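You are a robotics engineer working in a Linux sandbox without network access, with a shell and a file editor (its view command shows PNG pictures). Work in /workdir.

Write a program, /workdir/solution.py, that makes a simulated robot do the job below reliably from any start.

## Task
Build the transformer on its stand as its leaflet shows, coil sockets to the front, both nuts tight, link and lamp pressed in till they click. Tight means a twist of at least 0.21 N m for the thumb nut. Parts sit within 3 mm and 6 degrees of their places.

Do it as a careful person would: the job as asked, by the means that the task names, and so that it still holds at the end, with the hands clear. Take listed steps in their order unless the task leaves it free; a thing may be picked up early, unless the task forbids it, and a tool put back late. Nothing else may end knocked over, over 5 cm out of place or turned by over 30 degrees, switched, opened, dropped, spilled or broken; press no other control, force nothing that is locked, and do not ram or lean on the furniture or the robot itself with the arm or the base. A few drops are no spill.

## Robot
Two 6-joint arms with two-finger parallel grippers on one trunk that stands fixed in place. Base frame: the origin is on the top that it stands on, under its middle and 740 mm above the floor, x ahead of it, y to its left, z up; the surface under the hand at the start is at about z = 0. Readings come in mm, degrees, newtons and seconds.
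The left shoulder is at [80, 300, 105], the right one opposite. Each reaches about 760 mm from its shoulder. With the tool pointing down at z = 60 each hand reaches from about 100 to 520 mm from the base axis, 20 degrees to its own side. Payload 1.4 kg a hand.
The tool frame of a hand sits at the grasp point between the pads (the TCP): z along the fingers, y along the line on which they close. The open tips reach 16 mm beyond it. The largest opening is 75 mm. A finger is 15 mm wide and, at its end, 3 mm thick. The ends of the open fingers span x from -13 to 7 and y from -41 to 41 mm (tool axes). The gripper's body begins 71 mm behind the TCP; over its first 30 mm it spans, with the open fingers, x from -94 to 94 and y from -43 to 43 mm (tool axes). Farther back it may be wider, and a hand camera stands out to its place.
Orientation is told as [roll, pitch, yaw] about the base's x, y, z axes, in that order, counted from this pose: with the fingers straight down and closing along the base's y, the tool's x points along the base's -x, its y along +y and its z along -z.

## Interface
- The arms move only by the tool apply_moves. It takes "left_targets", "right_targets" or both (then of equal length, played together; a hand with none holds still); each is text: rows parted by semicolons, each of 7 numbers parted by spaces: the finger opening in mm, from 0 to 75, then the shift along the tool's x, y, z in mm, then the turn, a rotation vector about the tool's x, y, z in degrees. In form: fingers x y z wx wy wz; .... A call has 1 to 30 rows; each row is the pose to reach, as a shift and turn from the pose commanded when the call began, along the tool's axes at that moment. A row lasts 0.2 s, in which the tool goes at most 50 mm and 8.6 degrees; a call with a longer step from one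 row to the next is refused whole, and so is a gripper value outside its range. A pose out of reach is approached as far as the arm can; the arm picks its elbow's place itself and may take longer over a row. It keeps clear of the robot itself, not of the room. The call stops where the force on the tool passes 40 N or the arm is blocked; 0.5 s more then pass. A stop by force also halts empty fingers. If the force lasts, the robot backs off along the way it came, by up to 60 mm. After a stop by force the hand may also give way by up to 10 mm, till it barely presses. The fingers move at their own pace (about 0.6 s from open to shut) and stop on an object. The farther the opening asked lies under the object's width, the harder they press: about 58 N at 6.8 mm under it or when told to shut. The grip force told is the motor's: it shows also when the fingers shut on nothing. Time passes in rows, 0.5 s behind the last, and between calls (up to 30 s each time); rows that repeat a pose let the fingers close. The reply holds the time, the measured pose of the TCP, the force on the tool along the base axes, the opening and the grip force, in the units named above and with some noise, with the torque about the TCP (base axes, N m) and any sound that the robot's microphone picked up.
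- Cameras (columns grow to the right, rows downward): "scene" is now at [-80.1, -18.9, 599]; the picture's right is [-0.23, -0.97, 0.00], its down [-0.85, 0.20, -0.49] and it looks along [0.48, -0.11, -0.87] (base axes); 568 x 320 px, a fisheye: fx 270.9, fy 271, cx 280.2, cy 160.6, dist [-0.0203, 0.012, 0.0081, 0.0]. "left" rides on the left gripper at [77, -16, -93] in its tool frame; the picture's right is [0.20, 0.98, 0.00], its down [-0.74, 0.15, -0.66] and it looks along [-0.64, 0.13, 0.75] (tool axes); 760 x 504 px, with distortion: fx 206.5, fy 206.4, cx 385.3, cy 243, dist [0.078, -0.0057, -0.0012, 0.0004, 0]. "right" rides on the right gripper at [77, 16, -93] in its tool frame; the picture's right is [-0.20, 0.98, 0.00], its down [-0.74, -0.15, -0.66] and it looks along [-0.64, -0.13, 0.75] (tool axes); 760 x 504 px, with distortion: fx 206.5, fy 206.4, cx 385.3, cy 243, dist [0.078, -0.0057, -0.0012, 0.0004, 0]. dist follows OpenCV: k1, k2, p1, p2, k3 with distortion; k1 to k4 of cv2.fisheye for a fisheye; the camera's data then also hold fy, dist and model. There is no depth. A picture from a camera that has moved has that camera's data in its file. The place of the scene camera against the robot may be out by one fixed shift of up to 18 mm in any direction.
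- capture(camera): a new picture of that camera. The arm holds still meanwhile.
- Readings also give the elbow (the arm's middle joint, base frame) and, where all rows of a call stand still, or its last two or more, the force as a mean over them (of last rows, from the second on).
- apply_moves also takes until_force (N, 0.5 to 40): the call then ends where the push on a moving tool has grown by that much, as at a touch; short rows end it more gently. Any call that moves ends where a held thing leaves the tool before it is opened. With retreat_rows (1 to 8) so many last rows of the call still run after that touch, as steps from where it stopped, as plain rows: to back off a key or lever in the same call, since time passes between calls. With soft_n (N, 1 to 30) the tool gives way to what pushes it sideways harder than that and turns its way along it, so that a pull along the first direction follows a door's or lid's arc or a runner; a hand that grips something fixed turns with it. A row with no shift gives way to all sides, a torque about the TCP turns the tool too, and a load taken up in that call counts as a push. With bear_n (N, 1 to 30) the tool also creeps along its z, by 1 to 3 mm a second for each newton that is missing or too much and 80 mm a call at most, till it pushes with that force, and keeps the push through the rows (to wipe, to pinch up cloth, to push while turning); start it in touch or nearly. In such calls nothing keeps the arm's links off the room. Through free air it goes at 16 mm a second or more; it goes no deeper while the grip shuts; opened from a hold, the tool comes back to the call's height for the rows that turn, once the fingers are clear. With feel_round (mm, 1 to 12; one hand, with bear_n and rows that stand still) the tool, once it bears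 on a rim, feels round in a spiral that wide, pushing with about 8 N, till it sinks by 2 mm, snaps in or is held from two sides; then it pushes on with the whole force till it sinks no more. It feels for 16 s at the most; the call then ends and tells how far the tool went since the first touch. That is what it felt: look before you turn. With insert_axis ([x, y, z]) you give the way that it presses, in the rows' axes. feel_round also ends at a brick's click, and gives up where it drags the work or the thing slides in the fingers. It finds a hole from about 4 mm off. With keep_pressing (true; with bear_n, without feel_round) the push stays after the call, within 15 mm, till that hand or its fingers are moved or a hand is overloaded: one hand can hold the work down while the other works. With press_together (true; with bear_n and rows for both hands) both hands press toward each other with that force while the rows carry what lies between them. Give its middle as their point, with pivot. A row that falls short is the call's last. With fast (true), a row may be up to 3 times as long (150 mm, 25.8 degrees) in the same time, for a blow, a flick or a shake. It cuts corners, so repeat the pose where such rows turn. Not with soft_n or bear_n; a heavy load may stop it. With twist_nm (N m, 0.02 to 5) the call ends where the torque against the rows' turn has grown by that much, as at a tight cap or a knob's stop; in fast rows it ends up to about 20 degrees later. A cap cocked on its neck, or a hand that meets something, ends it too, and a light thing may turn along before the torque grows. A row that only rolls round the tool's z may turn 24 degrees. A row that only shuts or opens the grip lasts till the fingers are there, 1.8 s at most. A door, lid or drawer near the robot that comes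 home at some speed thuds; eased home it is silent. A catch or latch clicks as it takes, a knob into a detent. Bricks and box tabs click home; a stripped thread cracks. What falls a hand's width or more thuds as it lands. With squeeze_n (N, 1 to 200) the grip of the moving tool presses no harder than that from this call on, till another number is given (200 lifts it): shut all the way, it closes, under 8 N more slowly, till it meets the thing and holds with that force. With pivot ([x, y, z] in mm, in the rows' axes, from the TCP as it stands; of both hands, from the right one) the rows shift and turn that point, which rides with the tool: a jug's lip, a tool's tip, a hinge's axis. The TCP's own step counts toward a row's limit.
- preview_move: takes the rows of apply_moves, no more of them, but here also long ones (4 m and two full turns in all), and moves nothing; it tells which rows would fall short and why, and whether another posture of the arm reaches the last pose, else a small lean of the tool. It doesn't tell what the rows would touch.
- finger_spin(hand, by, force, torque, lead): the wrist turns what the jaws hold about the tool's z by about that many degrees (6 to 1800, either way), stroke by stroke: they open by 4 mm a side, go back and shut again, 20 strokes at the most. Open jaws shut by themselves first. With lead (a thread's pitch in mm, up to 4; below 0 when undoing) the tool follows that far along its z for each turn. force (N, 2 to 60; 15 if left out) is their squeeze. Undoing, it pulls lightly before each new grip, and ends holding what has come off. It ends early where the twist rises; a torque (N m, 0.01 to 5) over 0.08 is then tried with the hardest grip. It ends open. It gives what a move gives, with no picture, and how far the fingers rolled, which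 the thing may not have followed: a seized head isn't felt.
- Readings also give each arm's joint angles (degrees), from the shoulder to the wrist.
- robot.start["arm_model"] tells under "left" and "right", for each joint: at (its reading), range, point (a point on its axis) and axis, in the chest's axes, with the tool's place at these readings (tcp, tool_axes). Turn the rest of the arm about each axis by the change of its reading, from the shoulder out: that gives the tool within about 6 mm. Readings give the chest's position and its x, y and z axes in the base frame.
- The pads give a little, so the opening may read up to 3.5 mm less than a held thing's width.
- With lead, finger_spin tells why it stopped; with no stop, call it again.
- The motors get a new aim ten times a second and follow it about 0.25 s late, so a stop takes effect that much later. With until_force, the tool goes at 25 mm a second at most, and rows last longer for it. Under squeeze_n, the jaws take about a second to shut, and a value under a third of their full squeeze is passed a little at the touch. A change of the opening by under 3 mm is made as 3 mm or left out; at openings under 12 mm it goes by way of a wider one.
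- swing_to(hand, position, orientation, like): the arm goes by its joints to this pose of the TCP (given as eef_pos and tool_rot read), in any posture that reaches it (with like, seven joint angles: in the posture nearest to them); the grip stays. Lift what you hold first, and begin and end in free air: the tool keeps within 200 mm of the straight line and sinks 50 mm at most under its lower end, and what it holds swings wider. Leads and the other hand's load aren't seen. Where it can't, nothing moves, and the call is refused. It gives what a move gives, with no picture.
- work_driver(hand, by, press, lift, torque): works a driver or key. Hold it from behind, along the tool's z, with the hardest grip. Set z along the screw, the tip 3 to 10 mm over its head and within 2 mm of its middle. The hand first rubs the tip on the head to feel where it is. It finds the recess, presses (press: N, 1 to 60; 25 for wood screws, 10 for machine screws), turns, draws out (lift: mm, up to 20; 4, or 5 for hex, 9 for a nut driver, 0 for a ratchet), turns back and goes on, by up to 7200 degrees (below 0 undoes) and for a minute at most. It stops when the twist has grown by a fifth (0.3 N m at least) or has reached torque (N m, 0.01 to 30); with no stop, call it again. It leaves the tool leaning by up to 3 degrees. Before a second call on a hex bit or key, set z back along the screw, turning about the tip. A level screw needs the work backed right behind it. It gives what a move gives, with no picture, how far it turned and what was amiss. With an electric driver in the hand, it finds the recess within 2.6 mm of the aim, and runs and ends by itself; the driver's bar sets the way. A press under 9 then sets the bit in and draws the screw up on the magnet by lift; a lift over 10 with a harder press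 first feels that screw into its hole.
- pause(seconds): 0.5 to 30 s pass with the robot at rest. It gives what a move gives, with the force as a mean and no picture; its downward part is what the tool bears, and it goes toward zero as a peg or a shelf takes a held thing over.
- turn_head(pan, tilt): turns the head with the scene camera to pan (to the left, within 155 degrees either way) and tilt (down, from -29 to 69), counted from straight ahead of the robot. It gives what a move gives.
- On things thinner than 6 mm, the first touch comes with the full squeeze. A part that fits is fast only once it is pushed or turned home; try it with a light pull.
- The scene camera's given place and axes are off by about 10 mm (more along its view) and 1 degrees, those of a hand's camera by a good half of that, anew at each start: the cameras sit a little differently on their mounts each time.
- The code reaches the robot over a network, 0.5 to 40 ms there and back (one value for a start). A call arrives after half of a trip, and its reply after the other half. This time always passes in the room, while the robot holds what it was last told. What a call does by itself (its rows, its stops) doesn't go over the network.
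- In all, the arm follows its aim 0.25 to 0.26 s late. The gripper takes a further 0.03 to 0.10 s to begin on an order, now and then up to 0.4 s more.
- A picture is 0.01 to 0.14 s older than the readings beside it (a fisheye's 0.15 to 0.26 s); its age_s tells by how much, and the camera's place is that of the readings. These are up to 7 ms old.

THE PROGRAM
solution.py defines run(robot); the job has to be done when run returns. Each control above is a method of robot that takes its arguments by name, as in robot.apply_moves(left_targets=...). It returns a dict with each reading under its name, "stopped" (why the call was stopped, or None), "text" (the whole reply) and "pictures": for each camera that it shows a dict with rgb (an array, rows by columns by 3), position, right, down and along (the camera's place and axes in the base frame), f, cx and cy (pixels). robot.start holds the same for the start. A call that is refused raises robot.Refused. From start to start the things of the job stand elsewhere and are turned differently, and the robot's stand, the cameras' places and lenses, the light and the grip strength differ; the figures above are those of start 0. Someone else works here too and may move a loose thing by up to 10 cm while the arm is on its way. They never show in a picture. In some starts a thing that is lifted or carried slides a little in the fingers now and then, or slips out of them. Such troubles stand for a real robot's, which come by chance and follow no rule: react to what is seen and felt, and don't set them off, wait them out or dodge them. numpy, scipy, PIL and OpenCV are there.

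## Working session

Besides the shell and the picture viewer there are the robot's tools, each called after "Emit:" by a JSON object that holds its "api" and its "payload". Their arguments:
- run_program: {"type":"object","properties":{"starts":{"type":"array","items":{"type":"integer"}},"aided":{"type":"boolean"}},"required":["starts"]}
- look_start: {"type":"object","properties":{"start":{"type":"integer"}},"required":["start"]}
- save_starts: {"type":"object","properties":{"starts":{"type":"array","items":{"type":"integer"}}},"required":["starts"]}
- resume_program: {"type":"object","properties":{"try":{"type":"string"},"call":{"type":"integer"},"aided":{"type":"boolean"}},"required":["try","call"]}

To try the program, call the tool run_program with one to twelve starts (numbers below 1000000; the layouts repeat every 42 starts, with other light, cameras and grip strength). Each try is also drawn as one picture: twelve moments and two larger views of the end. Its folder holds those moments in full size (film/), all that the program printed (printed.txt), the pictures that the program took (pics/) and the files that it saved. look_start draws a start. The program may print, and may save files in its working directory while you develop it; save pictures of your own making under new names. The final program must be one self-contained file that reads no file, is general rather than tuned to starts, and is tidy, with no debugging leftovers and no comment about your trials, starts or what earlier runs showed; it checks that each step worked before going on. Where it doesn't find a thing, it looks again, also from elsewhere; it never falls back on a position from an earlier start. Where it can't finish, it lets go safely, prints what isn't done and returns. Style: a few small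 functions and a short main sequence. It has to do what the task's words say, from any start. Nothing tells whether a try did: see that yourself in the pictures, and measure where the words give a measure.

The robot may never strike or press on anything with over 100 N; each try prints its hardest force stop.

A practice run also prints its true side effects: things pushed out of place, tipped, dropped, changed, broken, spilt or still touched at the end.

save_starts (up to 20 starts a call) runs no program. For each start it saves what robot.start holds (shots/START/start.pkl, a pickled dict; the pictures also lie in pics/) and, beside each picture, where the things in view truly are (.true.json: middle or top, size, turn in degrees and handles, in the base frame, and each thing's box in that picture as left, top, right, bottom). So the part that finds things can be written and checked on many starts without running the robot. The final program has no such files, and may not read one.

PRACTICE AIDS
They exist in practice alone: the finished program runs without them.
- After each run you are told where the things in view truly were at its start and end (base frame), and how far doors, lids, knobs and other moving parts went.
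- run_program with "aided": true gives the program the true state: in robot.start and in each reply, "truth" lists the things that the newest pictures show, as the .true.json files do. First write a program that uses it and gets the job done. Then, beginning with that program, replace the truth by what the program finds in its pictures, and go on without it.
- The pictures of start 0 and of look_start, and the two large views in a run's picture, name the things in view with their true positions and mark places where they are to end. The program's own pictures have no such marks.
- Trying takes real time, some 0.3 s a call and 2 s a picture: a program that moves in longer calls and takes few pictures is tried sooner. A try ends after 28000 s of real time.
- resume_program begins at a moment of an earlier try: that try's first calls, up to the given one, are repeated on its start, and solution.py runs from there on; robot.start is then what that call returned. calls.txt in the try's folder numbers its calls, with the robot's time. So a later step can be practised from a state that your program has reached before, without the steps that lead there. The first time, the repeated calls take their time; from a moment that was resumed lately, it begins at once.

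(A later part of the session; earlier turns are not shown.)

```bash
cd /workdir; cat src/a_geom.py src/b_shapes.py src/c_view.py
```

```text
"""Build the demountable transformer on its stand, guided by the cameras.

Units are mm, degrees, N and s. Poses are 4x4 matrices in a world frame that is tied to the stand.
"""
from collections import namedtuple
from contextlib import suppress
from copy import copy
from itertools import product
from operator import itemgetter

import cv2
import numpy as np
from scipy.optimize import least_squares
from scipy.spatial import ConvexHull
from scipy.spatial.transform import Rotation

inv, norm, first = np.linalg.inv, np.linalg.norm, itemgetter(0)
X, Y, Z = 0, 1, 2
EYE = np.eye(4)
RNG = np.random.default_rng(0)


class Failed(Exception):
    """A step did not work out."""


# ---------------------------------------------------------------- poses

def pose(position=(0, 0, 0), rotation=np.eye(3)):
    T = np.tile(EYE, np.broadcast_shapes(np.shape(position)[:-1], np.shape(rotation)[:-2]) + (1, 1))
    T[..., :3, :3], T[..., :3, 3] = rotation, position
    return T


def shift(x=0., y=0., z=0.):
    return pose(np.stack(np.broadcast_arrays(x, y, z), -1))


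def turn(axis, degrees):
    angle, i, j = np.radians(degrees), (axis + 1) % 3, (axis + 2) % 3
    T = np.tile(EYE, np.shape(angle) + (1, 1))
    T[..., i, i] = T[..., j, j] = np.cos(angle)
    T[..., j, i], T[..., i, j] = np.sin(angle), -np.sin(angle)
    return T


def twist(v):
    """The pose given by a shift and a rotation vector."""
    v = np.asarray(v, float)
    return pose(v[..., :3], Rotation.from_rotvec(v[..., 3:], degrees=True).as_matrix())


def untwist(T):
    return np.concatenate([T[..., :3, 3], Rotation.from_matrix(T[..., :3, :3]).as_rotvec(degrees=True)], -1)


def apply(T, points):
    return points @ np.swapaxes(T[..., :3, :3], -1, -2) + T[..., None, :3, 3]


def unit(v):
    return v / (norm(v, axis=-1, keepdims=True) + 1e-12)


def apart(A, B):
    """Distance and angle between two poses."""
    d = untwist(inv(A) @ B)
    return norm(d[..., :3], axis=-1), norm(d[..., 3:], axis=-1)


def above(T, height):
    return shift(z=height) @ T


def spread(*sigmas):
    return np.diag(np.square(np.array(sigmas, float)))


# ---------------------------------------------------------------- arm kinematics

DOWN = turn(Y, 180)
SHOULDER = {"right": np.array([60., -300, 105]), "left": np.array([60., 300, 105])}
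MIRRORED = {"right": np.ones(6), "left": np.array([-1, 1, 1, 1, -1, -1])}
LIMITS = np.array([[-148, -88, 24, -88, -88, -118], [173, 118, 175, 88, 88, 118.]])
PARKED = np.array([-60., -10, 85, 78, 0, 0])
LINKS = [(shift(), Z, 1, 0), (shift(20), Y, 1, 0), (shift(z=264), Y, 1, -90),
         (shift(245, 0, 60), Y, 1, -90), (shift(z=-74), X, -1, 0), (shift(), Z, -1, 0)]
TOOL = shift(-44, 0, -166.3) @ DOWN
MASSES = [(1, (0, 0, 132), 1.47), (2, (122, 0, 54), .98), (3, (20, 0, -55), .47), (4, (0, 0, -20), .4), (5, (-10, 0, -90), .7)]
# For the right arm: balls (centre, radius) round its hand, and capsules (ends, radius) round the trunk and the parked left arm.
HAND_BALLS = np.array([(78, 17, -114, 23), (-44, 0, -140, 34), (-44, 0, -200, 44), (-8, -36, -2, 25), (-8, 36, -2, 25),
                       *product((-80, -10), (-42, 42), [-64], [30])], float)
TRUNK = [((60, -375, 34), (60, -225, 34), 36), ((60, 225, 34), (60, 375, 34), 36), ((46, 0, 0), (-212, 0, 586), 14),
         ((3, 0, 0), (3, 0, 20), 50), ((70, 317, 105), (70, 317, 106), 43), ((70, 317, 105), (47, 277, 365), 32)]


def link_frames(side, q):
    frames = [pose(SHOULDER[side])]
    for j, (offset, axis, sign, zero) in enumerate(LINKS):
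        frames.append(frames[-1] @ offset @ turn(axis, sign * q[..., j] + zero))
    return frames[1:]


def forward(side, q):
    return link_frames(side, q)[-1] @ TOOL


def backward(side, T):
    """Joint angles for tool poses; outside the limits where there are none."""
    wrist = T @ inv(TOOL)
    x, y, z = np.moveaxis(wrist[..., :3, 3] - SHOULDER[side], -1, 0)
    q1 = np.degrees(np.arctan2(y, x))
    M = turn(Z, -q1) @ wrist
    pitch = np.arctan2(M[..., 0, 2], M[..., 2, 2])
    out, up, fore = np.hypot(x, y) - 20 + 74 * np.sin(pitch), z + 74 * np.cos(pitch), np.hypot(245, 60)
    d = np.hypot(out, up)
    q2 = np.arctan2(out, up) - np.arccos(np.clip((264 ** 2 + d * d - fore ** 2) / (2 * 264 * d), -1, 1))
    q3 = np.pi + np.arctan2(60, 245) - np.arccos(np.clip((264 ** 2 + fore ** 2 - d * d) / (2 * 264 * fore), -1, 1))
    rest = [q2, q3, pitch - q2 - q3 + np.pi, np.arcsin(np.clip(M[..., 1, 2], -1, 1)), -np.arctan2(M[..., 1, 0], M[..., 1, 1])]
    return np.stack([q1] + [np.degrees(a) for a in rest], -1)


def distance_to_line(points, a, b):
    span = np.subtract(b, a)
    along = np.clip(((points - a) * span).sum(-1) / (span ** 2).sum(-1), 0, 1)
    return norm(points - a - along[..., None] * span, axis=-1)


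def joint_room(side, q):
    """About how many degrees are left before a joint meets its stop or the hand meets the robot."""
    q = q * MIRRORED[side]
    frames = link_frames("right", q)
    balls = np.concatenate([apply(frames[5] @ TOOL, HAND_BALLS[:, :3]), apply(frames[4], np.array([[81., 0, 0]]))], -2)
    shoulder, over, elbow = (apply(frames[1], np.array([[0., 0, z]])) for z in (0, 1, 264))
    gaps = [distance_to_line(balls, a, b) - radius for a, b, radius in TRUNK + [(shoulder, over, 43), (shoulder, elbow, 32)]]
    gap = (np.min(gaps, 0) - np.r_[HAND_BALLS[:, 3], 38]).min(-1)
    return np.minimum(np.minimum(q - LIMITS[0], LIMITS[1] - q).min(-1), gap / 2 - 2)


def joint_torques(side, q, loads):
    """Torques (N m) of forces, each given as (link, point on that link, force)."""
    frames, torques = link_frames(side, q), np.zeros(np.shape(q))
    for link, point, force in loads:
        at = apply(frames[link], np.array([point], float))[..., 0, :]
        for j in range(link + 1):
            axis = LINKS[j][2] * frames[j][..., :3, LINKS[j][1]]
            torques[..., j] += (axis * np.cross(at - frames[j][..., :3, 3], force)).sum(-1) / 1000
    return torques


def own_weight(side, q):
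    return joint_torques(side, q, [(link, point, (0, 0, -9.81 * mass)) for link, point, mass in MASSES])


# ---------------------------------------------------------------- shapes

def pm(half):
    return -half, half


def box(xs, ys, zs):
    return np.array([(x, y, z) for x in xs for y in ys for z in zs], float)


def ring(x, y, radius, z, n=16):
    a = np.arange(n) * 2 * np.pi / n
    return np.c_[x + radius * np.cos(a), y + radius * np.sin(a), np.full(n, z)]


def rod(x, y, *radii_at_heights, n=16):
    return np.vstack([ring(x, y, radius, z, n) for radius, z in radii_at_heights])


def skin(corners, step):
    """Points spread over the surface of a convex solid."""
    points = [corners]
    for a, b, c in corners[ConvexHull(corners).simplices]:
        n = int(2 * max(norm(b - a), norm(c - a), norm(c - b)) / step) + 1
        u, v = np.mgrid[:n + 1, :n + 1].reshape(2, -1) / n
        points.append((a + np.outer(u, b - a) + np.outer(v, c - a))[u + v < 1.001])
    points = np.vstack(points)
    return points[np.unique(np.round(points / step), axis=0, return_index=True)[1]]


class Shape:
    """Convex solids, each (colour, corners[, edge radius]), and the rims of holes in upward and downward faces."""

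    def __init__(self, solids, holes=(), holes_below=()):
        self.solids = [(s[0], s[1]) for s in solids]
        self.corners = np.vstack([s[1] for s in solids])
        self.middle = (self.corners.min(0) + self.corners.max(0)) / 2
        self.reach = norm(self.corners - self.middle, axis=1).max()
        self.colours = list(dict.fromkeys(s[0] for s in solids))
        self.skins = [skin(s[1], max(3, self.reach / 12)) for s in solids]
        hulls = [ConvexHull(s[1]) for s in solids]
        planes = [np.unique(h.equations.round(5), axis=0) for h in hulls]
        self.planes, self.first = np.vstack(planes), np.cumsum([0] + [len(p) for p in planes[:-1]])
        lines = [(a, b, facing, facing, 0) for rims, facing in ((holes, EYE[Z, :3]), (holes_below, -EYE[Z, :3]))
                 for rim in rims for a, b in zip(rim, np.roll(rim, 1, 0))]
        for hull, solid in zip(hulls, solids):
            normals = hull.equations[:, :3]
            lines += [(*hull.points[np.delete(hull.simplices[f], k)], normals[f], normals[g], sum(solid[2:]))
                      for f, others in enumerate(hull.neighbors) for k, g in enumerate(others)
                      if g > f and normals[f] @ normals[g] < .9995]
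        self.sample_edges(lines)

    def sample_edges(self, lines, step=2.5):
        rows = []
        for a, b, left, right, radius in lines:
            length = norm(b - a)
            n = max(1, round(length / step))
            rows += [np.r_[a + t * (b - a), unit(b - a), left, right, radius, length / n]
                     for t in (np.arange(n) + .5) / n if min(t, 1 - t) * length >= radius]
        rows = np.array(rows)
        P, left, right = rows[:, :3], rows[:, 6:9], rows[:, 9:12]
        filled = sum((self.depth(P + .2 * (u * left + v * right)) < 0) * 1 for u in pm(1) for v in pm(1))
        rows = rows[np.where((left * right).sum(1) < .3, filled % 2 == 1, self.depth(P + .2 * (left + right)) > 0)]
        self.points, self.along, self.left, self.right, self.radius, self.length = np.split(rows, [3, 6, 9, 12, 13], 1)
        self.sharp = abs((self.left * self.right).sum(1) - .875) > .12499

    def depth(self, points):
        """About the distance from the shape, below zero inside it."""
        return np.maximum.reduceat(points @ self.planes[:, :3].T + self.planes[:, 3], self.first, axis=-1).min(-1)

    def hides(self, eye, points):
        e, p = (v @ self.planes[:, :3].T + self.planes[:, 3] + .15 for v in (eye, points))
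        t = e / np.where(e == p, 1e-9, e - p)
        enter = np.maximum.reduceat(np.where(e > 0, np.where(p > 0, 2, t), 0), self.first, axis=1)
        leave = np.minimum.reduceat(np.where((e <= 0) & (p > 0), t, 1), self.first, axis=1)
        return (enter < leave).any(1)

    def outline(self, eye):
        """Indices and places of the edge samples that show from the eye."""
        sight = eye - self.points
        a, b = (self.left * sight).sum(1) > 0, (self.right * sight).sum(1) > 0
        k = np.flatnonzero((a != b) | (a & self.sharp))
        k = k[~self.hides(eye, self.points[k])]
        outward, grazing = self.left[k] + self.right[k], unit(np.cross(self.along[k], sight[k]))
        grazing *= np.sign((grazing * outward).sum(1, keepdims=True))
        return k, self.points[k] + self.radius[k] * (np.where((a != b)[k, None], grazing, unit(outward)) - outward)


PLATE_TOP, POST_Y, POST_TOP, LEG_Y, SOCKET_X, SOCKET_TOP = 15, 76, 133.5, 35, -35, 24
MIRROR = None
PINS = [(MIRROR, rod(0, y, (1, 0), (2, 3), (2, 15), n=8)) for y in pm(9.5)]
STAND = Shape([("green", box(pm(62), pm(95), (0, PLATE_TOP)), 2)]
              + [("steel", rod(0, y, (4, PLATE_TOP), (4, POST_TOP))) for y in pm(POST_Y)]
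              + [("green", box((11.5 * s, 15.5 * s), pm(30), (PLATE_TOP, 20.5)), .7) for s in pm(1)]
              + [("green", box(pm(9.5), (46.5 * s, 50.5 * s), (PLATE_TOP, 20.5)), .7) for s in pm(1)]
              + [("green", box((59 * s, 84.4 * s), (58 * t, 82.6 * t), (0, 1.2))) for s in pm(1) for t in pm(1)])
CORE = Shape([("iron", box(pm(10), pm(45), (0, 20)))] + [("iron", box(pm(10), (25 * s, 45 * s), (0, 70))) for s in pm(1)])
YOKE = Shape([("iron", box(pm(10), pm(45), (0, 20)))])
BAR = Shape([("steel", box(pm(12), pm(90), (10, 12))), (MIRROR, box(pm(12), pm(90), (0, 10)))], [ring(0, y, 4.8, 12) for y in pm(POST_Y)])
NUT = Shape([("brass", rod(0, 0, (15, 5), (15, 15), n=32)), ("brass", rod(0, 0, (9, 0), (9, 5), n=24))],
            [ring(0, 0, 4.1, 15, 12)], [ring(0, 0, 4.1, 0, 12)])
LINK = Shape([("yellow", box(pm(6), pm(15), (15, 36)), 1.5)] + PINS)
LAMP = Shape([("white", box(pm(8), pm(15), (13.2, 31.5)), 1), ("brass", rod(0, 0, (5.4, 31.5), (5.4, 38), n=12)),
              (MIRROR, rod(0, 0, (4.8, 40.4), (6, 43), (5.8, 45.7), (4.3, 48.2), (1.5, 49.8), n=12))] + PINS)
HOLDER = Shape([("beech", box(pm(22), pm(56), (0, 20)))], [ring(0, a + b, 2.7, 20, 8) for a in pm(31) for b in pm(9.5)])


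def coil_shape(colour):
    return Shape([(colour, box(pm(24), pm(24), (44, 46))), ("copper", box(pm(20.3), pm(20.3), (2, 44))),
                  (colour, box((-45, -24), pm(19), (0, SOCKET_TOP))), (colour, box(pm(24), pm(24), (0, 2)))],
                 [box(pm(10.5), pm(10.5), [46])[[0, 1, 3, 2]]] + [ring(SOCKET_X, y, 2.25, SOCKET_TOP, 8) for y in pm(9.5)])


FINGER = np.vstack([box((-5.5, 6.5), (0, 3), [16]), box((-20, 7.5), (0, 5.5), [0]), box((-90, 8), (0, 22), [-48]), box((-97, 8), (2, 23), [-62])])
PALM = [box((-100, 12), pm(43), (-100, -62)), rod(-44, 0, (33, -100), (33, -130), (45, -150), (45, -200)),
        box((10, 94), pm(33), (-130, -76))]
FINGER_SHAPE = Shape([("iron", FINGER + [0, -1, 0]), ("iron", FINGER + [1, 2, 1])])
FINGER_SKIN = np.vstack([p[(p[:, Z] > -25) == fine] for fine, step in ((True, 3), (False, 7)) for p in [skin(FINGER, step)]])
PALM_SKIN = np.vstack([skin(corners, 11) for corners in PALM])
WRIST_SKIN = apply(turn(Y, 90), skin(rod(0, 0, (36, 30), (36, 97), n=12), 16))


def hand_points(opening):
    finger = FINGER_SKIN + [0, opening / 2, 0]
    return np.vstack([finger, finger * [1, -1, 1], PALM_SKIN])


def with_wrist(points, tools, q):
    """Where points of the tool's frame and those of the wrist's motor are, for tool poses and their joint angles."""
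    wrists = tools @ inv(TOOL) @ turn(Z, q[..., 5])
    return np.concatenate([apply(np.float32(tools), np.float32(points)), apply(np.float32(wrists), np.float32(WRIST_SKIN))], -2)


# ---------------------------------------------------------------- pictures and edge fitting

def sample(image, uv):
    n = uv.size // 2
    grid = np.pad(np.float32(uv).reshape(n, 2), ((0, 256 - n % 256), (0, 0))).reshape(-1, 256, 2)
    found = cv2.remap(image, grid, None, cv2.INTER_CUBIC, borderMode=cv2.BORDER_REPLICATE)
    return found.reshape(-1, 3)[:n].reshape(uv.shape[:-1] + (3,))


def given_pose(picture):
    return pose(picture["position"], Rotation.from_matrix(np.array([picture[k] for k in ("right", "down", "along")]).T).as_matrix())


OPPONENT = np.array([[.58, .58, .58], [1.06, -1.06, 0], [.61, .61, -1.22]], np.float32).T


class View:
    """A picture, its camera's pose, and what rides in front of that camera as (shape, pose in the camera's frame)."""

    def __init__(self, picture, camera, riders=()):
        self.picture, self.pose, self.riders, self.table, self.ruled_out = picture, camera, [], None, []
        self.image = cv2.GaussianBlur(picture["rgb"].astype(np.float32), (0, 0), .6) @ OPPONENT
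        self.open = np.ones(self.image.shape[:2], np.uint8)
        for shape, T in riders:
            self.add_rider(shape, T)

    def add_rider(self, shape, T):
        self.riders.append((shape, T))
        for points in shape.skins:
            uv, seen = self.project(apply(T, points))
            if seen.any():
                outline = cv2.convexHull(uv.clip(-2000, 2000).astype(np.int32))
                cv2.polylines(cv2.fillConvexPoly(self.open, outline, 0), [outline], True, 0, 7)

    def colours(self, uv):
        return (sample(self.image, uv) @ inv(OPPONENT)).clip(0)

    def project(self, points):
        """Pixels of points in the camera's frame, and whether they lie in the picture."""
        x, y, z = np.moveaxis(points, -1, 0)
        p, r = self.picture, np.hypot(x, y) + 1e-9
        d = p["dist"]
        if p["model"] == "fisheye":
            t = np.arctan2(r, z)
            u, v = np.array([x, y]) * t * np.polyval([d[3], d[2], d[1], d[0], 1], t * t) / r
        else:
            x, y = np.array([x, y]) / np.maximum(z, r / 3)
            s = x * x + y * y
            k = np.polyval([d[4], d[1], d[0], 1], s)
            u, v = x * k + 2 * d[2] * x * y + d[3] * (s + 2 * x * x), y * k + d[2] * (s + 2 * y * y) + 2 * d[3] * x * y
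        uv = np.stack([p["f"] * u + p["cx"], p["fy"] * v + p["cy"]], -1)
        return uv, (z > .45 * r) & (uv > 4).all(-1) & (uv < np.array(self.open.shape[::-1]) - 5).all(-1)

    def shows(self, points):
        """Pixels of points in the camera's frame, and whether they lie in the picture and beside the riders."""
        uv, seen = self.project(points)
        seen[seen] = self.open[tuple(uv[seen].astype(int).T[::-1])] > 0
        return uv, seen

    def hidden(self, points, others):
        """Which points (camera frame) lie behind the riders or behind other (shape, world pose) pairs."""
        hidden = np.zeros(len(points), bool)
        for shape, T in self.riders + [(shape, inv(self.pose) @ T) for shape, T in others]:
            near = ~hidden & (norm(np.cross(unit(points), apply(T, shape.middle[None])), axis=1) < shape.reach)
            if near.any():
                hidden[near] = shape.hides(inv(T)[:3, 3], apply(inv(T), points[near]))
        return hidden

    def clearness(self, points, others):
        """How well the picture shows points on the bench, from 0 to 1."""
        local = apply(inv(self.pose), points)
        return (self.shows(local)[1] & ~self.hidden(local, others)) * np.minimum(1, 200 ** 2 * self.pose[Z, 3] / norm(local, axis=1) ** 3)

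    def edges(self, shape, T, others):
        """The edge samples in sight: points on the shape, pixels, directions across the edge, weights."""
        M = inv(self.pose) @ T
        k, points = shape.outline(inv(M)[:3, 3])
        uv, seen = self.project(apply(M, points))
        seen[seen] = ~self.hidden(apply(M, points[seen]), others)
        k, points, uv = k[seen], points[seen], uv[seen]
        along = self.project(apply(M, points + shape.along[k] * shape.length[k]))[0] - uv
        return points, uv, unit(along)[:, ::-1] * [-1, 1], np.minimum(norm(along, axis=1) / 3, 1)

    def nearest_edges(self, uv, across, reach):
        """How far off the nearest clear edge in the picture lies, and how clear it is."""
        steps, n = np.arange(-reach - 1, reach + 1.01, .5), np.arange(len(uv))
        beside = np.arange(-1, 2)[:, None] * (across[:, None, None, ::-1] * [-1, 1])
        profile = sample(self.image, uv[:, None, None] + steps[:, None, None] * across[:, None, None] + beside).mean(2)
        slope = norm(profile[:, 2:] - profile[:, :-2], axis=2)
        inner = slope[:, 1:-1]
        score = (inner >= slope[:, :-2]) * (inner > slope[:, 2:]) * inner / (inner + 20) * np.exp(-.5 * (steps[2:-2] / (.6 * reach)) ** 2)
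        i = score.argmax(1)
        a, b, c = slope[n, i], slope[n, i + 1], slope[n, i + 2]
        offset = steps[i + 2] + .25 * (a - c) / np.minimum(a - 2 * b + c, -1e-6)
        return np.clip(offset, -reach, reach), (score[n, i] > 0) * b * b / (b * b + 100)


def sightings(views, group, T, others):
    """(view, points in the group's frame, pixels, across, weights) for a rigid group of (shape, pose) at pose T."""
    for view in views:
        found = [view.edges(shape, T @ G, [(s, T @ H) for s, H in group if H is not G] + list(others)) for shape, G in group]
        points = np.vstack([apply(G, f[0]) for (_, G), f in zip(group, found)])
        if len(points) > 5:
            yield (view, points, *(np.concatenate([f[i] for f in found]) for i in (1, 2, 3)))


class Fit:
    """A group's pose, drawn from a guess onto the edges in the pictures; share is the part of its outline that was found."""

    def __init__(self, views, group, guess, prior, covariance, others=(), reaches=(5, 3, 2, 2)):
        self.pose, self.share, self.support, self.information = guess, 0., 0., np.zeros((6, 6))
        for reach in reaches:
            seen = list(sightings(views, group, self.pose, others))
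            if seen:
                self.step(seen, reach, prior, inv(covariance))

    def step(self, seen, reach, prior, stiffness):
        nudges, rows = self.pose @ twist(np.eye(6) * .05), []
        for view, points, uv, across, weights in seen:
            offset, clear = view.nearest_edges(uv, across, reach)
            moved = view.project(apply(inv(view.pose) @ nudges, points))[0] - uv
            rows.append(np.c_[(moved * across).sum(-1).T / .05, -offset, clear * weights, weights])
        J, (miss, clear, weights) = np.vstack(rows)[:, :6], np.vstack(rows)[:, 6:].T
        change, off = np.zeros(6), untwist(inv(prior) @ self.pose)
        for i in range(6):
            w = clear / (1 + ((miss + J @ change) / max(.4, reach * .5 * .7 ** i)) ** 2) ** 2
            self.information = J.T @ (J * w[:, None])
            change = -np.linalg.solve(self.information + stiffness, J.T @ (w * miss) + stiffness @ off)
        self.pose = self.pose @ twist(change)
        self.support = (clear * (abs(miss + J @ change) < .8)).sum()
        self.share = self.support / weights.sum()


def promising(view, group, centre, covariance, others, count, samples):
    """Of many random poses about the centre, those that lay the outline best on edges."""
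    for _, points, uv, across, weights in sightings([view], group, centre, others):
        k = slice(None, None, 1 + len(points) // 400)
        poses = centre @ twist(RNG.multivariate_normal(np.zeros(6), covariance, samples))
        pixels = view.project(apply(inv(view.pose) @ poses, points[k]))[0]
        doubt = np.median(norm(pixels - uv[k], axis=-1))
        if doubt > 1.5:
            gap = min(3., doubt / 8 + .7)
            soft = cv2.GaussianBlur(view.image, (0, 0), gap)
            slope = norm(sample(soft, pixels + gap * across[k]) - sample(soft, pixels - gap * across[k]), axis=-1)
            return list(poses[np.argsort(-(slope / (slope + 25)) @ weights[k])[:count]])
    return []


def align(view, group, prior, covariance, others=(), rounds=1):
    """Fit a group whose pose is known only roughly. Further rounds try out what the best fit leaves loose."""
    fits, centre, doubt = [Fit([view], group, prior, prior, covariance, others)], prior, covariance
    for _ in range(rounds):
        guesses = promising(view, group, centre, doubt, others, 1 + rounds, 200 + 300 * rounds ** 2)
        fits += [Fit([view], group, guess, prior, covariance, others, (12, 8, 5, 3, 2, 2)[3 - rounds:]) for guess in guesses]
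        best = max(fits, key=lambda fit: fit.share)
        centre, doubt = best.pose, inv(best.information / (8 * best.support + 1) + inv(covariance))
    return max(fits, key=lambda fit: fit.share)
```

```bash
cd /workdir; cat src/d_find.py src/e_terrain.py src/g_things.py
```

```text
# ---------------------------------------------------------------- finding things by colour and outline

# Mean and spread of brightness, red against green and blue against green: logarithms, relative to the bench top.
COLOURS = {"bench": (-.08, -.003, .012, .2, .024, .04), "side bench": (0, -.11, .21, .2, .022, .03), "sheen": (-.35, -.09, .19, .3, .03, .05),
           "iron": (-.95, -.035, .06, .27, .05, .08), "green": (-.7, -.22, .11, .25, .04, .05),
           "steel": (.05, -.06, .14, .35, .025, .035), "white": (.2, -.065, .145, .3, .026, .036),
           "red": (-.9, 1.05, 0, .3, .25, .17), "blue": (-.75, -.42, .72, .3, .15, .18),
           "copper": (-1.05, .65, -.55, .25, .13, .2), "brass": (-.55, .15, -.62, .28, .05, .16),
           "yellow": (-.35, .17, -1.25, .25, .05, .3), "beech": (-.22, .155, -.18, .25, .04, .06)}
UPRIGHT, UPSIDE_DOWN = [shift()], [turn(Y, 180)]
ON_FACE, ON_END = [turn(Y, 90), turn(Y, -90)], [turn(X, 90), turn(X, -90)]
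SURE = .35


def bench_colour(view):
    """The colour of the bench top, the commonest brownish one in front of the robot."""
    grid = np.mgrid[120:480:6, -300:300:6, :1].reshape(3, -1).T
    uv, seen = view.shows(apply(inv(view.pose), grid))
    r, g, b = view.colours(uv[seen]).T
    brown = (r > 1.25 * b) & (r > 1.03 * g) & (r < 1.35 * g)
    return np.median([r[brown], g[brown], b[brown]], 1)


def colour_misfits(view, uv):
    rgb = view.colours(uv)
    logs, glare = np.log((rgb + 8) / (view.table + 8)), ((rgb.min(-1, keepdims=True) - 145) / 70).clip(0, 1)
    features = np.stack([logs.mean(-1), logs[..., 0] - logs[..., 1], logs[..., 2] - logs[..., 1]], -1)
    features = np.float32(features + glare * (COLOURS["white"][:3] - features))
    misfit = {name: 3 * np.log1p((((features - np.float32(c[:3])) / np.float32(c[3:])) ** 2).sum(-1) / 3) for name, c in COLOURS.items()}
    misfit["iron"] = np.minimum(misfit["iron"], misfit.pop("sheen") + 1)
    return {name: values + 99 * (name in view.ruled_out) for name, values in misfit.items()}


def colour_scores(view, uv, colours):
    """From -1 to 1: how much the pixels look like each of the colours."""
    misfit = colour_misfits(view, uv)
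    ground, best = np.minimum(misfit["bench"], misfit["side bench"]), np.min(list(misfit.values()), 0)
    return np.stack([0 * best if c is MIRROR else np.minimum((ground - misfit[c]) / 1.5, 1.5 - (misfit[c] - best) / 2).clip(-1, 1)
                     for c in colours], -1)


def likeness(views, shape, T, others):
    """How well the colours in the pictures agree with a shape at pose T, and the share of it in sight. Lit faces count most."""
    painted = [(shape.colours.index(c), skin) for (c, _), skin in zip(shape.solids, shape.skins) if c is not MIRROR]
    points = np.vstack([skin + .8 * unit(skin.mean(0) - skin) for _, skin in painted])
    colour = np.concatenate([[c] * len(skin) for c, skin in painted])
    weights = np.where(shape.depth(points + 2 * T[Z, :3]) > 0, 1, .3)
    sums, counts, total = np.zeros(len(shape.colours)), np.zeros(len(shape.colours)), 1e-9
    for view in views:
        M = inv(view.pose) @ T
        eye = inv(M)[:3, 3]
        k = np.flatnonzero(~shape.hides(eye, points + 2 * unit(eye - points)))
        uv, seen = view.shows(apply(M, points[k]))
        seen[seen] = ~view.hidden(apply(M, points[k[seen]]), others)
        total, k = total + weights[k].sum(), k[seen]
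        if len(k):
            np.add.at(sums, colour[k], weights[k] * colour_scores(view, uv[seen], shape.colours)[np.arange(len(k)), colour[k]])
            np.add.at(counts, colour[k], weights[k])
    worst = (sums / (counts + 1e-9))[counts > 3].min(initial=1)
    return sums.sum() / (counts.sum() + 1e-9) * np.clip(worst + 1.2, .2, 1), counts.sum() / total


def standing_out(views, shape, T, others):
    """The share of the top round a resting shape that differs from it in colour."""
    corners = apply(T, shape.corners)
    outline = cv2.convexHull(np.float32(corners[:, None, :2] + ring(0, 0, 9, 0)[:, :2]).reshape(-1, 2))[:, 0]
    around = np.vstack([np.linspace(a, b, int(norm(b - a) / 4) + 1) for a, b in zip(outline, np.roll(outline, 1, 0))])
    alike = [[False]]
    for view in views:
        local = apply(inv(view.pose), np.c_[around, np.full(len(around), corners[:, Z].min())])
        uv, seen = view.shows(local)
        alike.append(colour_scores(view, uv[seen & ~view.hidden(local, others + [(shape, T)])], shape.colours[:1])[:, 0] > .5)
    return 1 - np.concatenate(alike).mean()


def rating(views, shape, fit, others):
    agreement, in_sight = likeness(views, shape, fit.pose, others)
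    return fit.share * agreement * min(1, in_sight / .4) * standing_out(views, shape, fit.pose, others) ** 2


class Chart:
    """A level grid over the bench on which pictures and shapes are projected."""

    def __init__(self, centre, half, step, height):
        n = np.int32(np.broadcast_to(half, 2) / step)
        self.origin, self.step, self.height = centre[:2] - n * step, step, height
        self.points = np.moveaxis(np.mgrid[:2 * n[0] + 1, :2 * n[1] + 1, :1][..., 0], 0, -1) * step + np.r_[self.origin, height]

    def draw(self, image, eye, corners, value):
        sight = corners - eye
        cast = eye + sight * ((eye[Z] - self.height) / np.maximum(-sight[:, Z], 5))[:, None]
        cv2.fillConvexPoly(image, cv2.convexHull(np.int32((cast[:, 1::-1] - self.origin[::-1]) / self.step * 8)), value, shift=3)

    def covered(self, view, things):
        mask = np.zeros(self.points.shape[:2], np.uint8)
        for shape, T in things:
            for _, corners in shape.solids:
                self.draw(mask, view.pose[:3, 3], apply(T, corners), 1)
        return cv2.dilate(mask, np.ones((3, 3))) > 0

    def scores(self, view, colours, others):
        """Colour scores, zero where the view is blocked or known things account for it."""
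        uv, seen = view.shows(apply(inv(view.pose), self.points))
        scores = colour_scores(view, uv, colours) * seen[..., None]
        for shape, T in others:
            mask = self.covered(view, [(shape, T)])
            if mask.any():
                theirs = colour_scores(view, uv[mask], shape.colours).max(-1, keepdims=True)
                scores[mask] = (scores[mask] - theirs.clip(0)).clip(0) * (theirs < 0)
                seen &= ~mask | (scores.max(-1) > 0)
        return scores.astype(np.float32), seen

    def stencil(self, eye, shape, T):
        """One layer for each of the shape's colours, with a negative border."""
        labels = np.zeros(self.points.shape[:2], np.uint8)
        for colour, corners in sorted(shape.solids, key=lambda s: -norm(apply(T, s[1]).mean(0) - eye)):
            self.draw(labels, eye, apply(T, corners), shape.colours.index(colour) + 1)
        layers = np.float32(labels[..., None] == np.arange(1, len(shape.colours) + 1))
        return np.dstack([layers, -np.float32((cv2.dilate(labels, np.ones((5, 5))) > 0) & (labels == 0))])


def resting(shape, rest, floor=0.):
    """The shape in that attitude, centred over the origin and standing on the floor."""
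    corners = apply(rest, shape.corners)
    return shift(*-(corners.min(0) + corners.max(0))[:2] / 2, floor - corners[:, Z].min()) @ rest


def blobs(views, shape, rest, others, centre, half, level):
    """The likeliest places of a shape, by its colours as seen from straight above."""
    step = max(2.5, shape.reach / 20)
    chart = Chart(centre, half, step, apply(rest, shape.solids[0][1])[:, Z].max())
    total, weight = 0, 1e-7
    for view in views:
        scores, seen = chart.scores(view, shape.colours, others)
        near = (seen * view.pose[Z, 3] / norm(chart.points - view.pose[:3, 3], axis=-1) ** 3)[..., None]
        total, weight = total + near * scores, weight + near
    small = Chart(np.zeros(2), shape.reach + 3 * step, step, chart.height)
    stencils = [small.stencil(np.array([0, 0, 1e5]), shape, turn(Z, yaw) @ rest) for yaw in range(0, 360, 10)]
    n = len(small.points) // 2
    scores = np.pad(with_border(total / weight * level[cells_of(chart.points)][..., None]), ((n, n), (n, n), (0, 0)))
    heat = np.max([cv2.matchTemplate(scores, s, cv2.TM_CCORR) / s.clip(0).sum() for s in stencils], 0)
    peaks = np.argwhere((heat >= cv2.dilate(heat, np.ones((n | 1, n | 1)))) & (heat > max(.03, .3 * heat.max())))
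    return [chart.points[i, j] for i, j in sorted(peaks, key=lambda p: -heat[tuple(p)])[:8]]


def with_border(scores):
    """Adds the layer that meets a stencil's border."""
    return np.float32(np.dstack([scores, scores[..., 0].clip(0)]))


def best_views(views, point, others, count=3):
    around = point + box(pm(15), pm(15), (0, 10))

    def worth(view):
        local = apply(inv(view.pose), around)
        return (view.shows(local)[1] & ~view.hidden(local, others)).mean() * view.pose[Z, 3] / norm(local[0]) ** 2
    return [view for view in sorted(views, key=worth, reverse=True)[:count] if worth(view) > 0]


def match(views, shape, rest, others, spot, yaws):
    """The best poses of a resting shape near a spot, by the colours under its stencil."""
    step, slack = max(1.5, shape.reach / 30), 12
    half = 1.5 * shape.reach + 5 * step
    inner, outer = Chart(spot, half, step, spot[Z]), Chart(spot, half + slack * step, step, spot[Z])
    poses = shift(*spot[:2]) @ turn(Z, yaws) @ rest
    total = 0
    for view in views:
        scores = with_border(outer.scores(view, shape.colours, others)[0])
        total += np.array([cv2.matchTemplate(scores, inner.stencil(view.pose[:3, 3], shape, T), cv2.TM_CCORR) for T in poses])
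    best, found = total.max((1, 2)), []
    for k in np.argsort(-best):
        if best[k] > max(0, .75 * best.max()) and all(abs((yaws[k] - yaws[j] + 180) % 360 - 180) > 40 for j, _ in found):
            cell = np.array(np.unravel_index(total[k].argmax(), total[k].shape))
            found.append((k, shift(*outer.origin - inner.origin + cell * step) @ poses[k]))
    return [T for _, T in found[:4]]


def level_spread(T, slide, spin, rise=1., lean=.7):
    """Covariance, in its own frame, of a thing that may slide and spin on a level top."""
    R = np.kron(np.eye(2), T[:3, :3])
    return R.T @ spread(slide, slide, rise, lean, lean, spin) @ R


def ruling_out(view, colour):
    view = copy(view)
    view.ruled_out = [colour]
    return view


def search(views, shape, rests, others, centre, half, ground, yaws=np.arange(0, 360, 6), rise=1., lean=.7):
    """(rating, pose) of the best match of a shape in the area, where the ground has the height that its rest asks for."""
    def level(rest):
        return abs(ground.ravel() - apply(rest, shape.corners)[:, Z].min()) < 7

    def examine(views, rest, spot):
        near, found = best_views(views, spot, others), []
        for guess in match(near, shape, rest, others, spot, yaws) if near and level(rest)[cells_of(spot)] else []:
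            fit = Fit(near, [(shape, EYE)], guess, guess, level_spread(guess, 8, 10, rise, lean), others, (8, 5, 3, 2, 2))
            if level(rest)[cells_of(apply(fit.pose, np.vstack(shape.skins)))].mean() > .7:
                found.append((rating(near, shape, fit, others), fit.pose))
        return found

    found, readings = [(0., None)], [views]
    if shape.colours[0] in ("iron", "steel", "white"):
        readings.append([ruling_out(view, "side bench") for view in views])
    for views, rest in product(readings, rests):
        for spot in blobs(views, shape, rest, others, centre, half, level(rest)):
            found += examine(views, rest, spot)
            if max(map(first, found)) > SURE:
                return max(found + [f for other in rests if other is not rest for f in examine(views, other, spot)], key=first)
    return max(found, key=first)


def onto_green(view, stand, covariance):
    """The camera pose, within the given doubt, that lays the stand's plate best on the green in the picture."""
    pixels = np.moveaxis(np.indices(view.open.shape)[::-1], 0, -1)
    green = colour_scores(view, pixels, ["green"] * 3) * view.open[..., None]
    grid = np.mgrid[-84:85:7, -119:120:7, :1].reshape(3, -1).T + [0, 0, PLATE_TOP]
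    depth = STAND.depth(grid - [0, 0, 1])
    points, sign = apply(stand, grid[abs(depth - 6) > 6]), np.where(depth < 0, 1, -1)[abs(depth - 6) > 6]
    mean, doubt = np.zeros(6), 2 * covariance
    for _ in range(10):
        tries = RNG.multivariate_normal(mean, doubt, 400)
        uv, seen = view.project(apply(inv(view.pose @ twist(tries)), points))
        score = (sample(np.float32(green), uv)[..., 0] * seen) @ sign - (tries @ inv(covariance) * tries).sum(1)
        best = tries[np.argsort(-score)[:40]]
        mean, doubt = best.mean(0), .8 * np.cov(best.T) + .2 * doubt
    return view.pose @ twist(mean)


# ---------------------------------------------------------------- obstacles

MAP_ORIGIN, MAP_SIZE = np.array([-250, -900]), (1050, 1800)


def cells_of(points):
    i, j = (np.int32(points[..., k] - MAP_ORIGIN[k] + .5).clip(0, MAP_SIZE[k] - 1) for k in (X, Y))
    return i * MAP_SIZE[Y] + j


def disc(width):
    return cv2.getStructuringElement(cv2.MORPH_ELLIPSE, (int(width) | 1,) * 2)


def raised(ground, solids):
    """A copy of a height map with convex solids standing on it."""
    top = ground.copy()
    for corners in sorted(solids, key=lambda c: c[:, Z].max()):
        outline = cv2.convexHull(np.int32((corners[:, 1::-1] - MAP_ORIGIN[::-1]) * 8))
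        cv2.fillConvexPoly(top, outline, float(corners[:, Z].max()), shift=3)
    return np.maximum(top, ground)


def robot_ground(bases):
    """Heights of the feet of the robot's arms and mast, given where each arm's base frame truly lies."""
    solids = [apply(base, corners + SHOULDER[side] * [1, 1, 0]) for side, base in bases.items()
              for corners in (box(pm(33), pm(97), (0, 8)), rod(0, 0, (44, 0), (44, 50)))]
    return raised(np.zeros(MAP_SIZE, np.float32), solids + [apply(bases["right"], rod(25, 0, (50, 0), (50, 50)))])


def clutter(views, things):
    """Maps of the places where the pictures show something unknown, and of those where they show the bare bench."""
    chart = Chart(MAP_ORIGIN + np.array(MAP_SIZE) / 2, np.array(MAP_SIZE) / 2, 2.5, 1)
    bare, seen = 0, 0
    for view in views:
        uv, shown = view.shows(apply(inv(view.pose), chart.points))
        shown &= ~chart.covered(view, things) & (norm(chart.points - view.pose[:3, 3], axis=-1) < 3 * view.pose[Z, 3])
        bench = np.zeros(shown.shape, np.uint8)
        bench[shown] = colour_scores(view, uv[shown], ["iron", "white", "green", "red", "blue", "beech"]).max(-1) < 0
        bare, seen = bare + np.int32(cv2.morphologyEx(bench, cv2.MORPH_OPEN, disc(3))), seen + shown
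    return [cv2.resize(np.uint8(m), MAP_SIZE[::-1], interpolation=cv2.INTER_NEAREST) for m in ((seen > 0) & (bare <= seen / 4), bare > seen / 2)]


def boards(cluttered, bare, stand):
    """Heights of the big things. Whatever isn't bare bench behind the stand is taken for a board that leans back."""
    behind = np.arange(MAP_SIZE[X])[:, None] + MAP_ORIGIN[X] - stand[X, 3]
    solid = cv2.morphologyEx(cluttered | ((bare == 0) & (behind > 195)), cv2.MORPH_CLOSE, disc(7))
    flat = cv2.morphologyEx(solid * (behind <= 150), cv2.MORPH_OPEN, np.ones((80, 80)))
    leaning = cv2.morphologyEx(solid * (behind > 150), cv2.MORPH_OPEN, np.ones((41, 61)))
    return np.float32(flat * 40 + (np.cumsum(leaning, 0) * 2.8).clip(0, 280))


class Terrain:
    """Height maps of the obstacles, grown by a few margins, each with a penalty for breaking it."""
    MARGINS = (1.5, .8, 1000), (4, 1.2, 30), (9, 6, 8), (18, 15, 2)

    def __init__(self, ground, things, litter):
        self.top = raised(ground, [apply(T, corners) for shape, T in things for _, corners in shape.solids])
        self.layers = [(np.float32(litter).ravel() * 16, 20)]
        for wide, high, cost in self.MARGINS:
            grown = cv2.dilate(self.top, disc(2 * wide))
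            self.layers.append(((grown + np.where(grown > 2, high, 1)).ravel(), cost))

    def penalty(self, points):
        """For each set of points, the sum of the penalties that it earns."""
        cells = cells_of(points)
        return sum(cost * (points[..., Z] < heights[cells]).any(-1) for heights, cost in self.layers)


# ---------------------------------------------------------------- the things of the job

PAD = np.array([(x, 0, z) for x in np.arange(-19.5, 7) for z in np.arange(-19.5, 16) if x > .9 * z - 20])


class Hold:
    """Grips (tool poses on a shape) for pinches given as (centre, closing axis); the slighter a grip, the more it costs."""

    def __init__(self, shape, rests, width, pinches, clearance=10, cost=0):
        self.width, self.opening, self.hand = width, width + clearance, hand_points(width + clearance)
        across = {X: turn(Z, 90), Y: EYE, Z: turn(X, 90)}
        ways = turn(Y, np.arange(0, 360, 7.5))[:, None, None] @ turn(Z, [[0], [180]]) @ shift(z=-np.array([0, 4, 8, 10.5, 12.5, 14.5, 17]))
        grips = np.vstack([shift(*centre) @ across[axis] @ ways.reshape(-1, 4, 4) for centre, axis in pinches])
        near = hand_points(width + 4)[::2]
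        grips = grips[[shape.depth(apply(T, near)).min() > .9 for T in grips]]
        touch = np.array([shape.depth(apply(T, PAD + [0, width / 2 - .8, 0])) < 0 for T in grips])
        centres = touch @ PAD / (touch.sum(1, keepdims=True) + 1e-9)
        firm = (touch * norm(PAD - centres[:, None], axis=-1)).sum(1) ** (1 / 3)
        lever = abs(apply(grips, centres[:, None])[:, 0] - shape.middle)[:, Y] * abs(grips[:, X, Y])
        clear = np.any([apply(rest @ grips, near[::2])[..., Z].min(1) > .8 for rest in rests], 0)
        keep = clear & (firm > .42 * firm.max())
        self.grips, self.costs = grips[keep], (cost + 25 * (1 - firm / firm.max()) + (lever / 8) ** 2)[keep]

    def matches(self, width):
        return -4.5 < width - self.width < 3


class Thing:
    """A part goes to its place on its mate; it comes down over the last entry mm and must fit at span mm to either side.

    It stands proud by so many mm till it is screwed or pressed home. Its rests are the attitudes in which it can be found,
    the usual one first. It looks the same after each of its turns.
    """

    def __init__(self, name, shape, rests=UPRIGHT, mate=None, place=EYE, entry=0., span=0., holds=(), turns=(0, 180), mass=0., proud=0.):
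        self.name, self.shape, self.mate, self.place, self.entry, self.span, self.proud = name, shape, mate, place, entry, span, proud
        self.rests, self.turns = [above(resting(shape, rest), rest[Z, 3]) for rest in rests], turn(Z, turns)
        self.weight = np.array([0, 0, 9.81 * mass])
        self.holds = [Hold(shape, [rest @ T for rest in self.rests for T in self.turns[:2]], *hold) for hold in holds]
        self.lose(None)

    def lose(self, near, views=()):
        """Forget where it is. It was last near that pose, and these pictures were taken since."""
        self.pose, self.last_seen, self.views, self.seated = None, near, list(views), False

    def target(self):
        return (self.mate.pose if self.mate.seated else self.mate.target()) @ self.place

    def levelled(self):
        """Its pose when seated, without the errors in height and tilt, which its support rules out."""
        return self.target() @ twist(untwist(inv(self.target()) @ self.pose) * [1, 1, 0, 0, 0, 1])


class Nut(Thing):
    """A thumb nut, with the arm and grip that turn it, the angle of its facets and the bias in its measured height.

    One that lies hub up is first stood on its rim, where the hand can bring it only with a slight lean.
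    """

    def __init__(self, name, stand, y):
        rests, turns = turn(Y, [0, 90, 96, 180]), np.arange(0, 360, 15).reshape(2, -1).T.ravel()
        super().__init__(name, NUT, rests, stand, shift(0, y, 117.5), 16.5, 0, [(30, [((0, 0, 7.5), Y)])], turns, .05, 8)
        self.arm, self.grip, self.angle, self.bias = None, None, 0., 0.


def parts_list(stand):
    """The parts in the order of the leaflet."""
    core = Thing("core", CORE, UPRIGHT + ON_FACE[:1], stand, shift(z=15.5), 5.5, 30, [(20, [((0, LEG_Y, 60), Y), ((0, 0, 10), X)])], mass=.55)
    red, blue = (Thing(colour + " coil", coil_shape(colour), UPRIGHT + ON_END + ON_FACE[:1] + UPSIDE_DOWN, core, shift(0, y, 20), 50, 14, [(48, [((0, 0, 42), X), ((0, 0, 42), Y)])], [0], .22)
                 for colour, y in (("red", LEG_Y), ("blue", -LEG_Y)))
    yoke = Thing("yoke", YOKE, UPRIGHT, stand, shift(z=85.5), 0, 20, [(20, [((0, 0, 10), X)])], mass=.27)
    bar = Thing("clamp bar", BAR, UPRIGHT, stand, shift(z=105.5), 28.5, POST_Y, [(24, [((0, y, 6), X) for y in (0, 30, 55)])], mass=.13)
    nuts = [Nut(side + " nut", stand, y) for side, y in (("left", POST_Y), ("right", -POST_Y))]
    link = Thing("link", LINK, ON_FACE[:1] + [shift(z=5.5)] + ON_END[:1], red, shift(SOCKET_X, 0, SOCKET_TOP - 15), 15, 9.5,
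                 [(30, [((0, 0, 26), Y)]), (30, [((0, 0, 26), Y)], 6, 15), (21, [((5, y, 25.5), Z) for y in (-10, -4, -2, 0, 2, 4, 10)], 8, 15)], proud=4)
    lamp = Thing("lamp", LAMP, ON_FACE[:1] + ON_END[:1], blue, shift(SOCKET_X, 0, SOCKET_TOP - 13.2), 13.2, 9.5,
                 [(30, [((0, 0, 22.5), Y)]), (30, [((0, 0, 22.5), Y)], 6, 15), (18.3, [((6, y, 22.35), Z) for y in (-13, -10, 10, 13)], 8, 15)], proud=4)
    return [core, red, blue, yoke, bar, *nuts, link, lamp]
```

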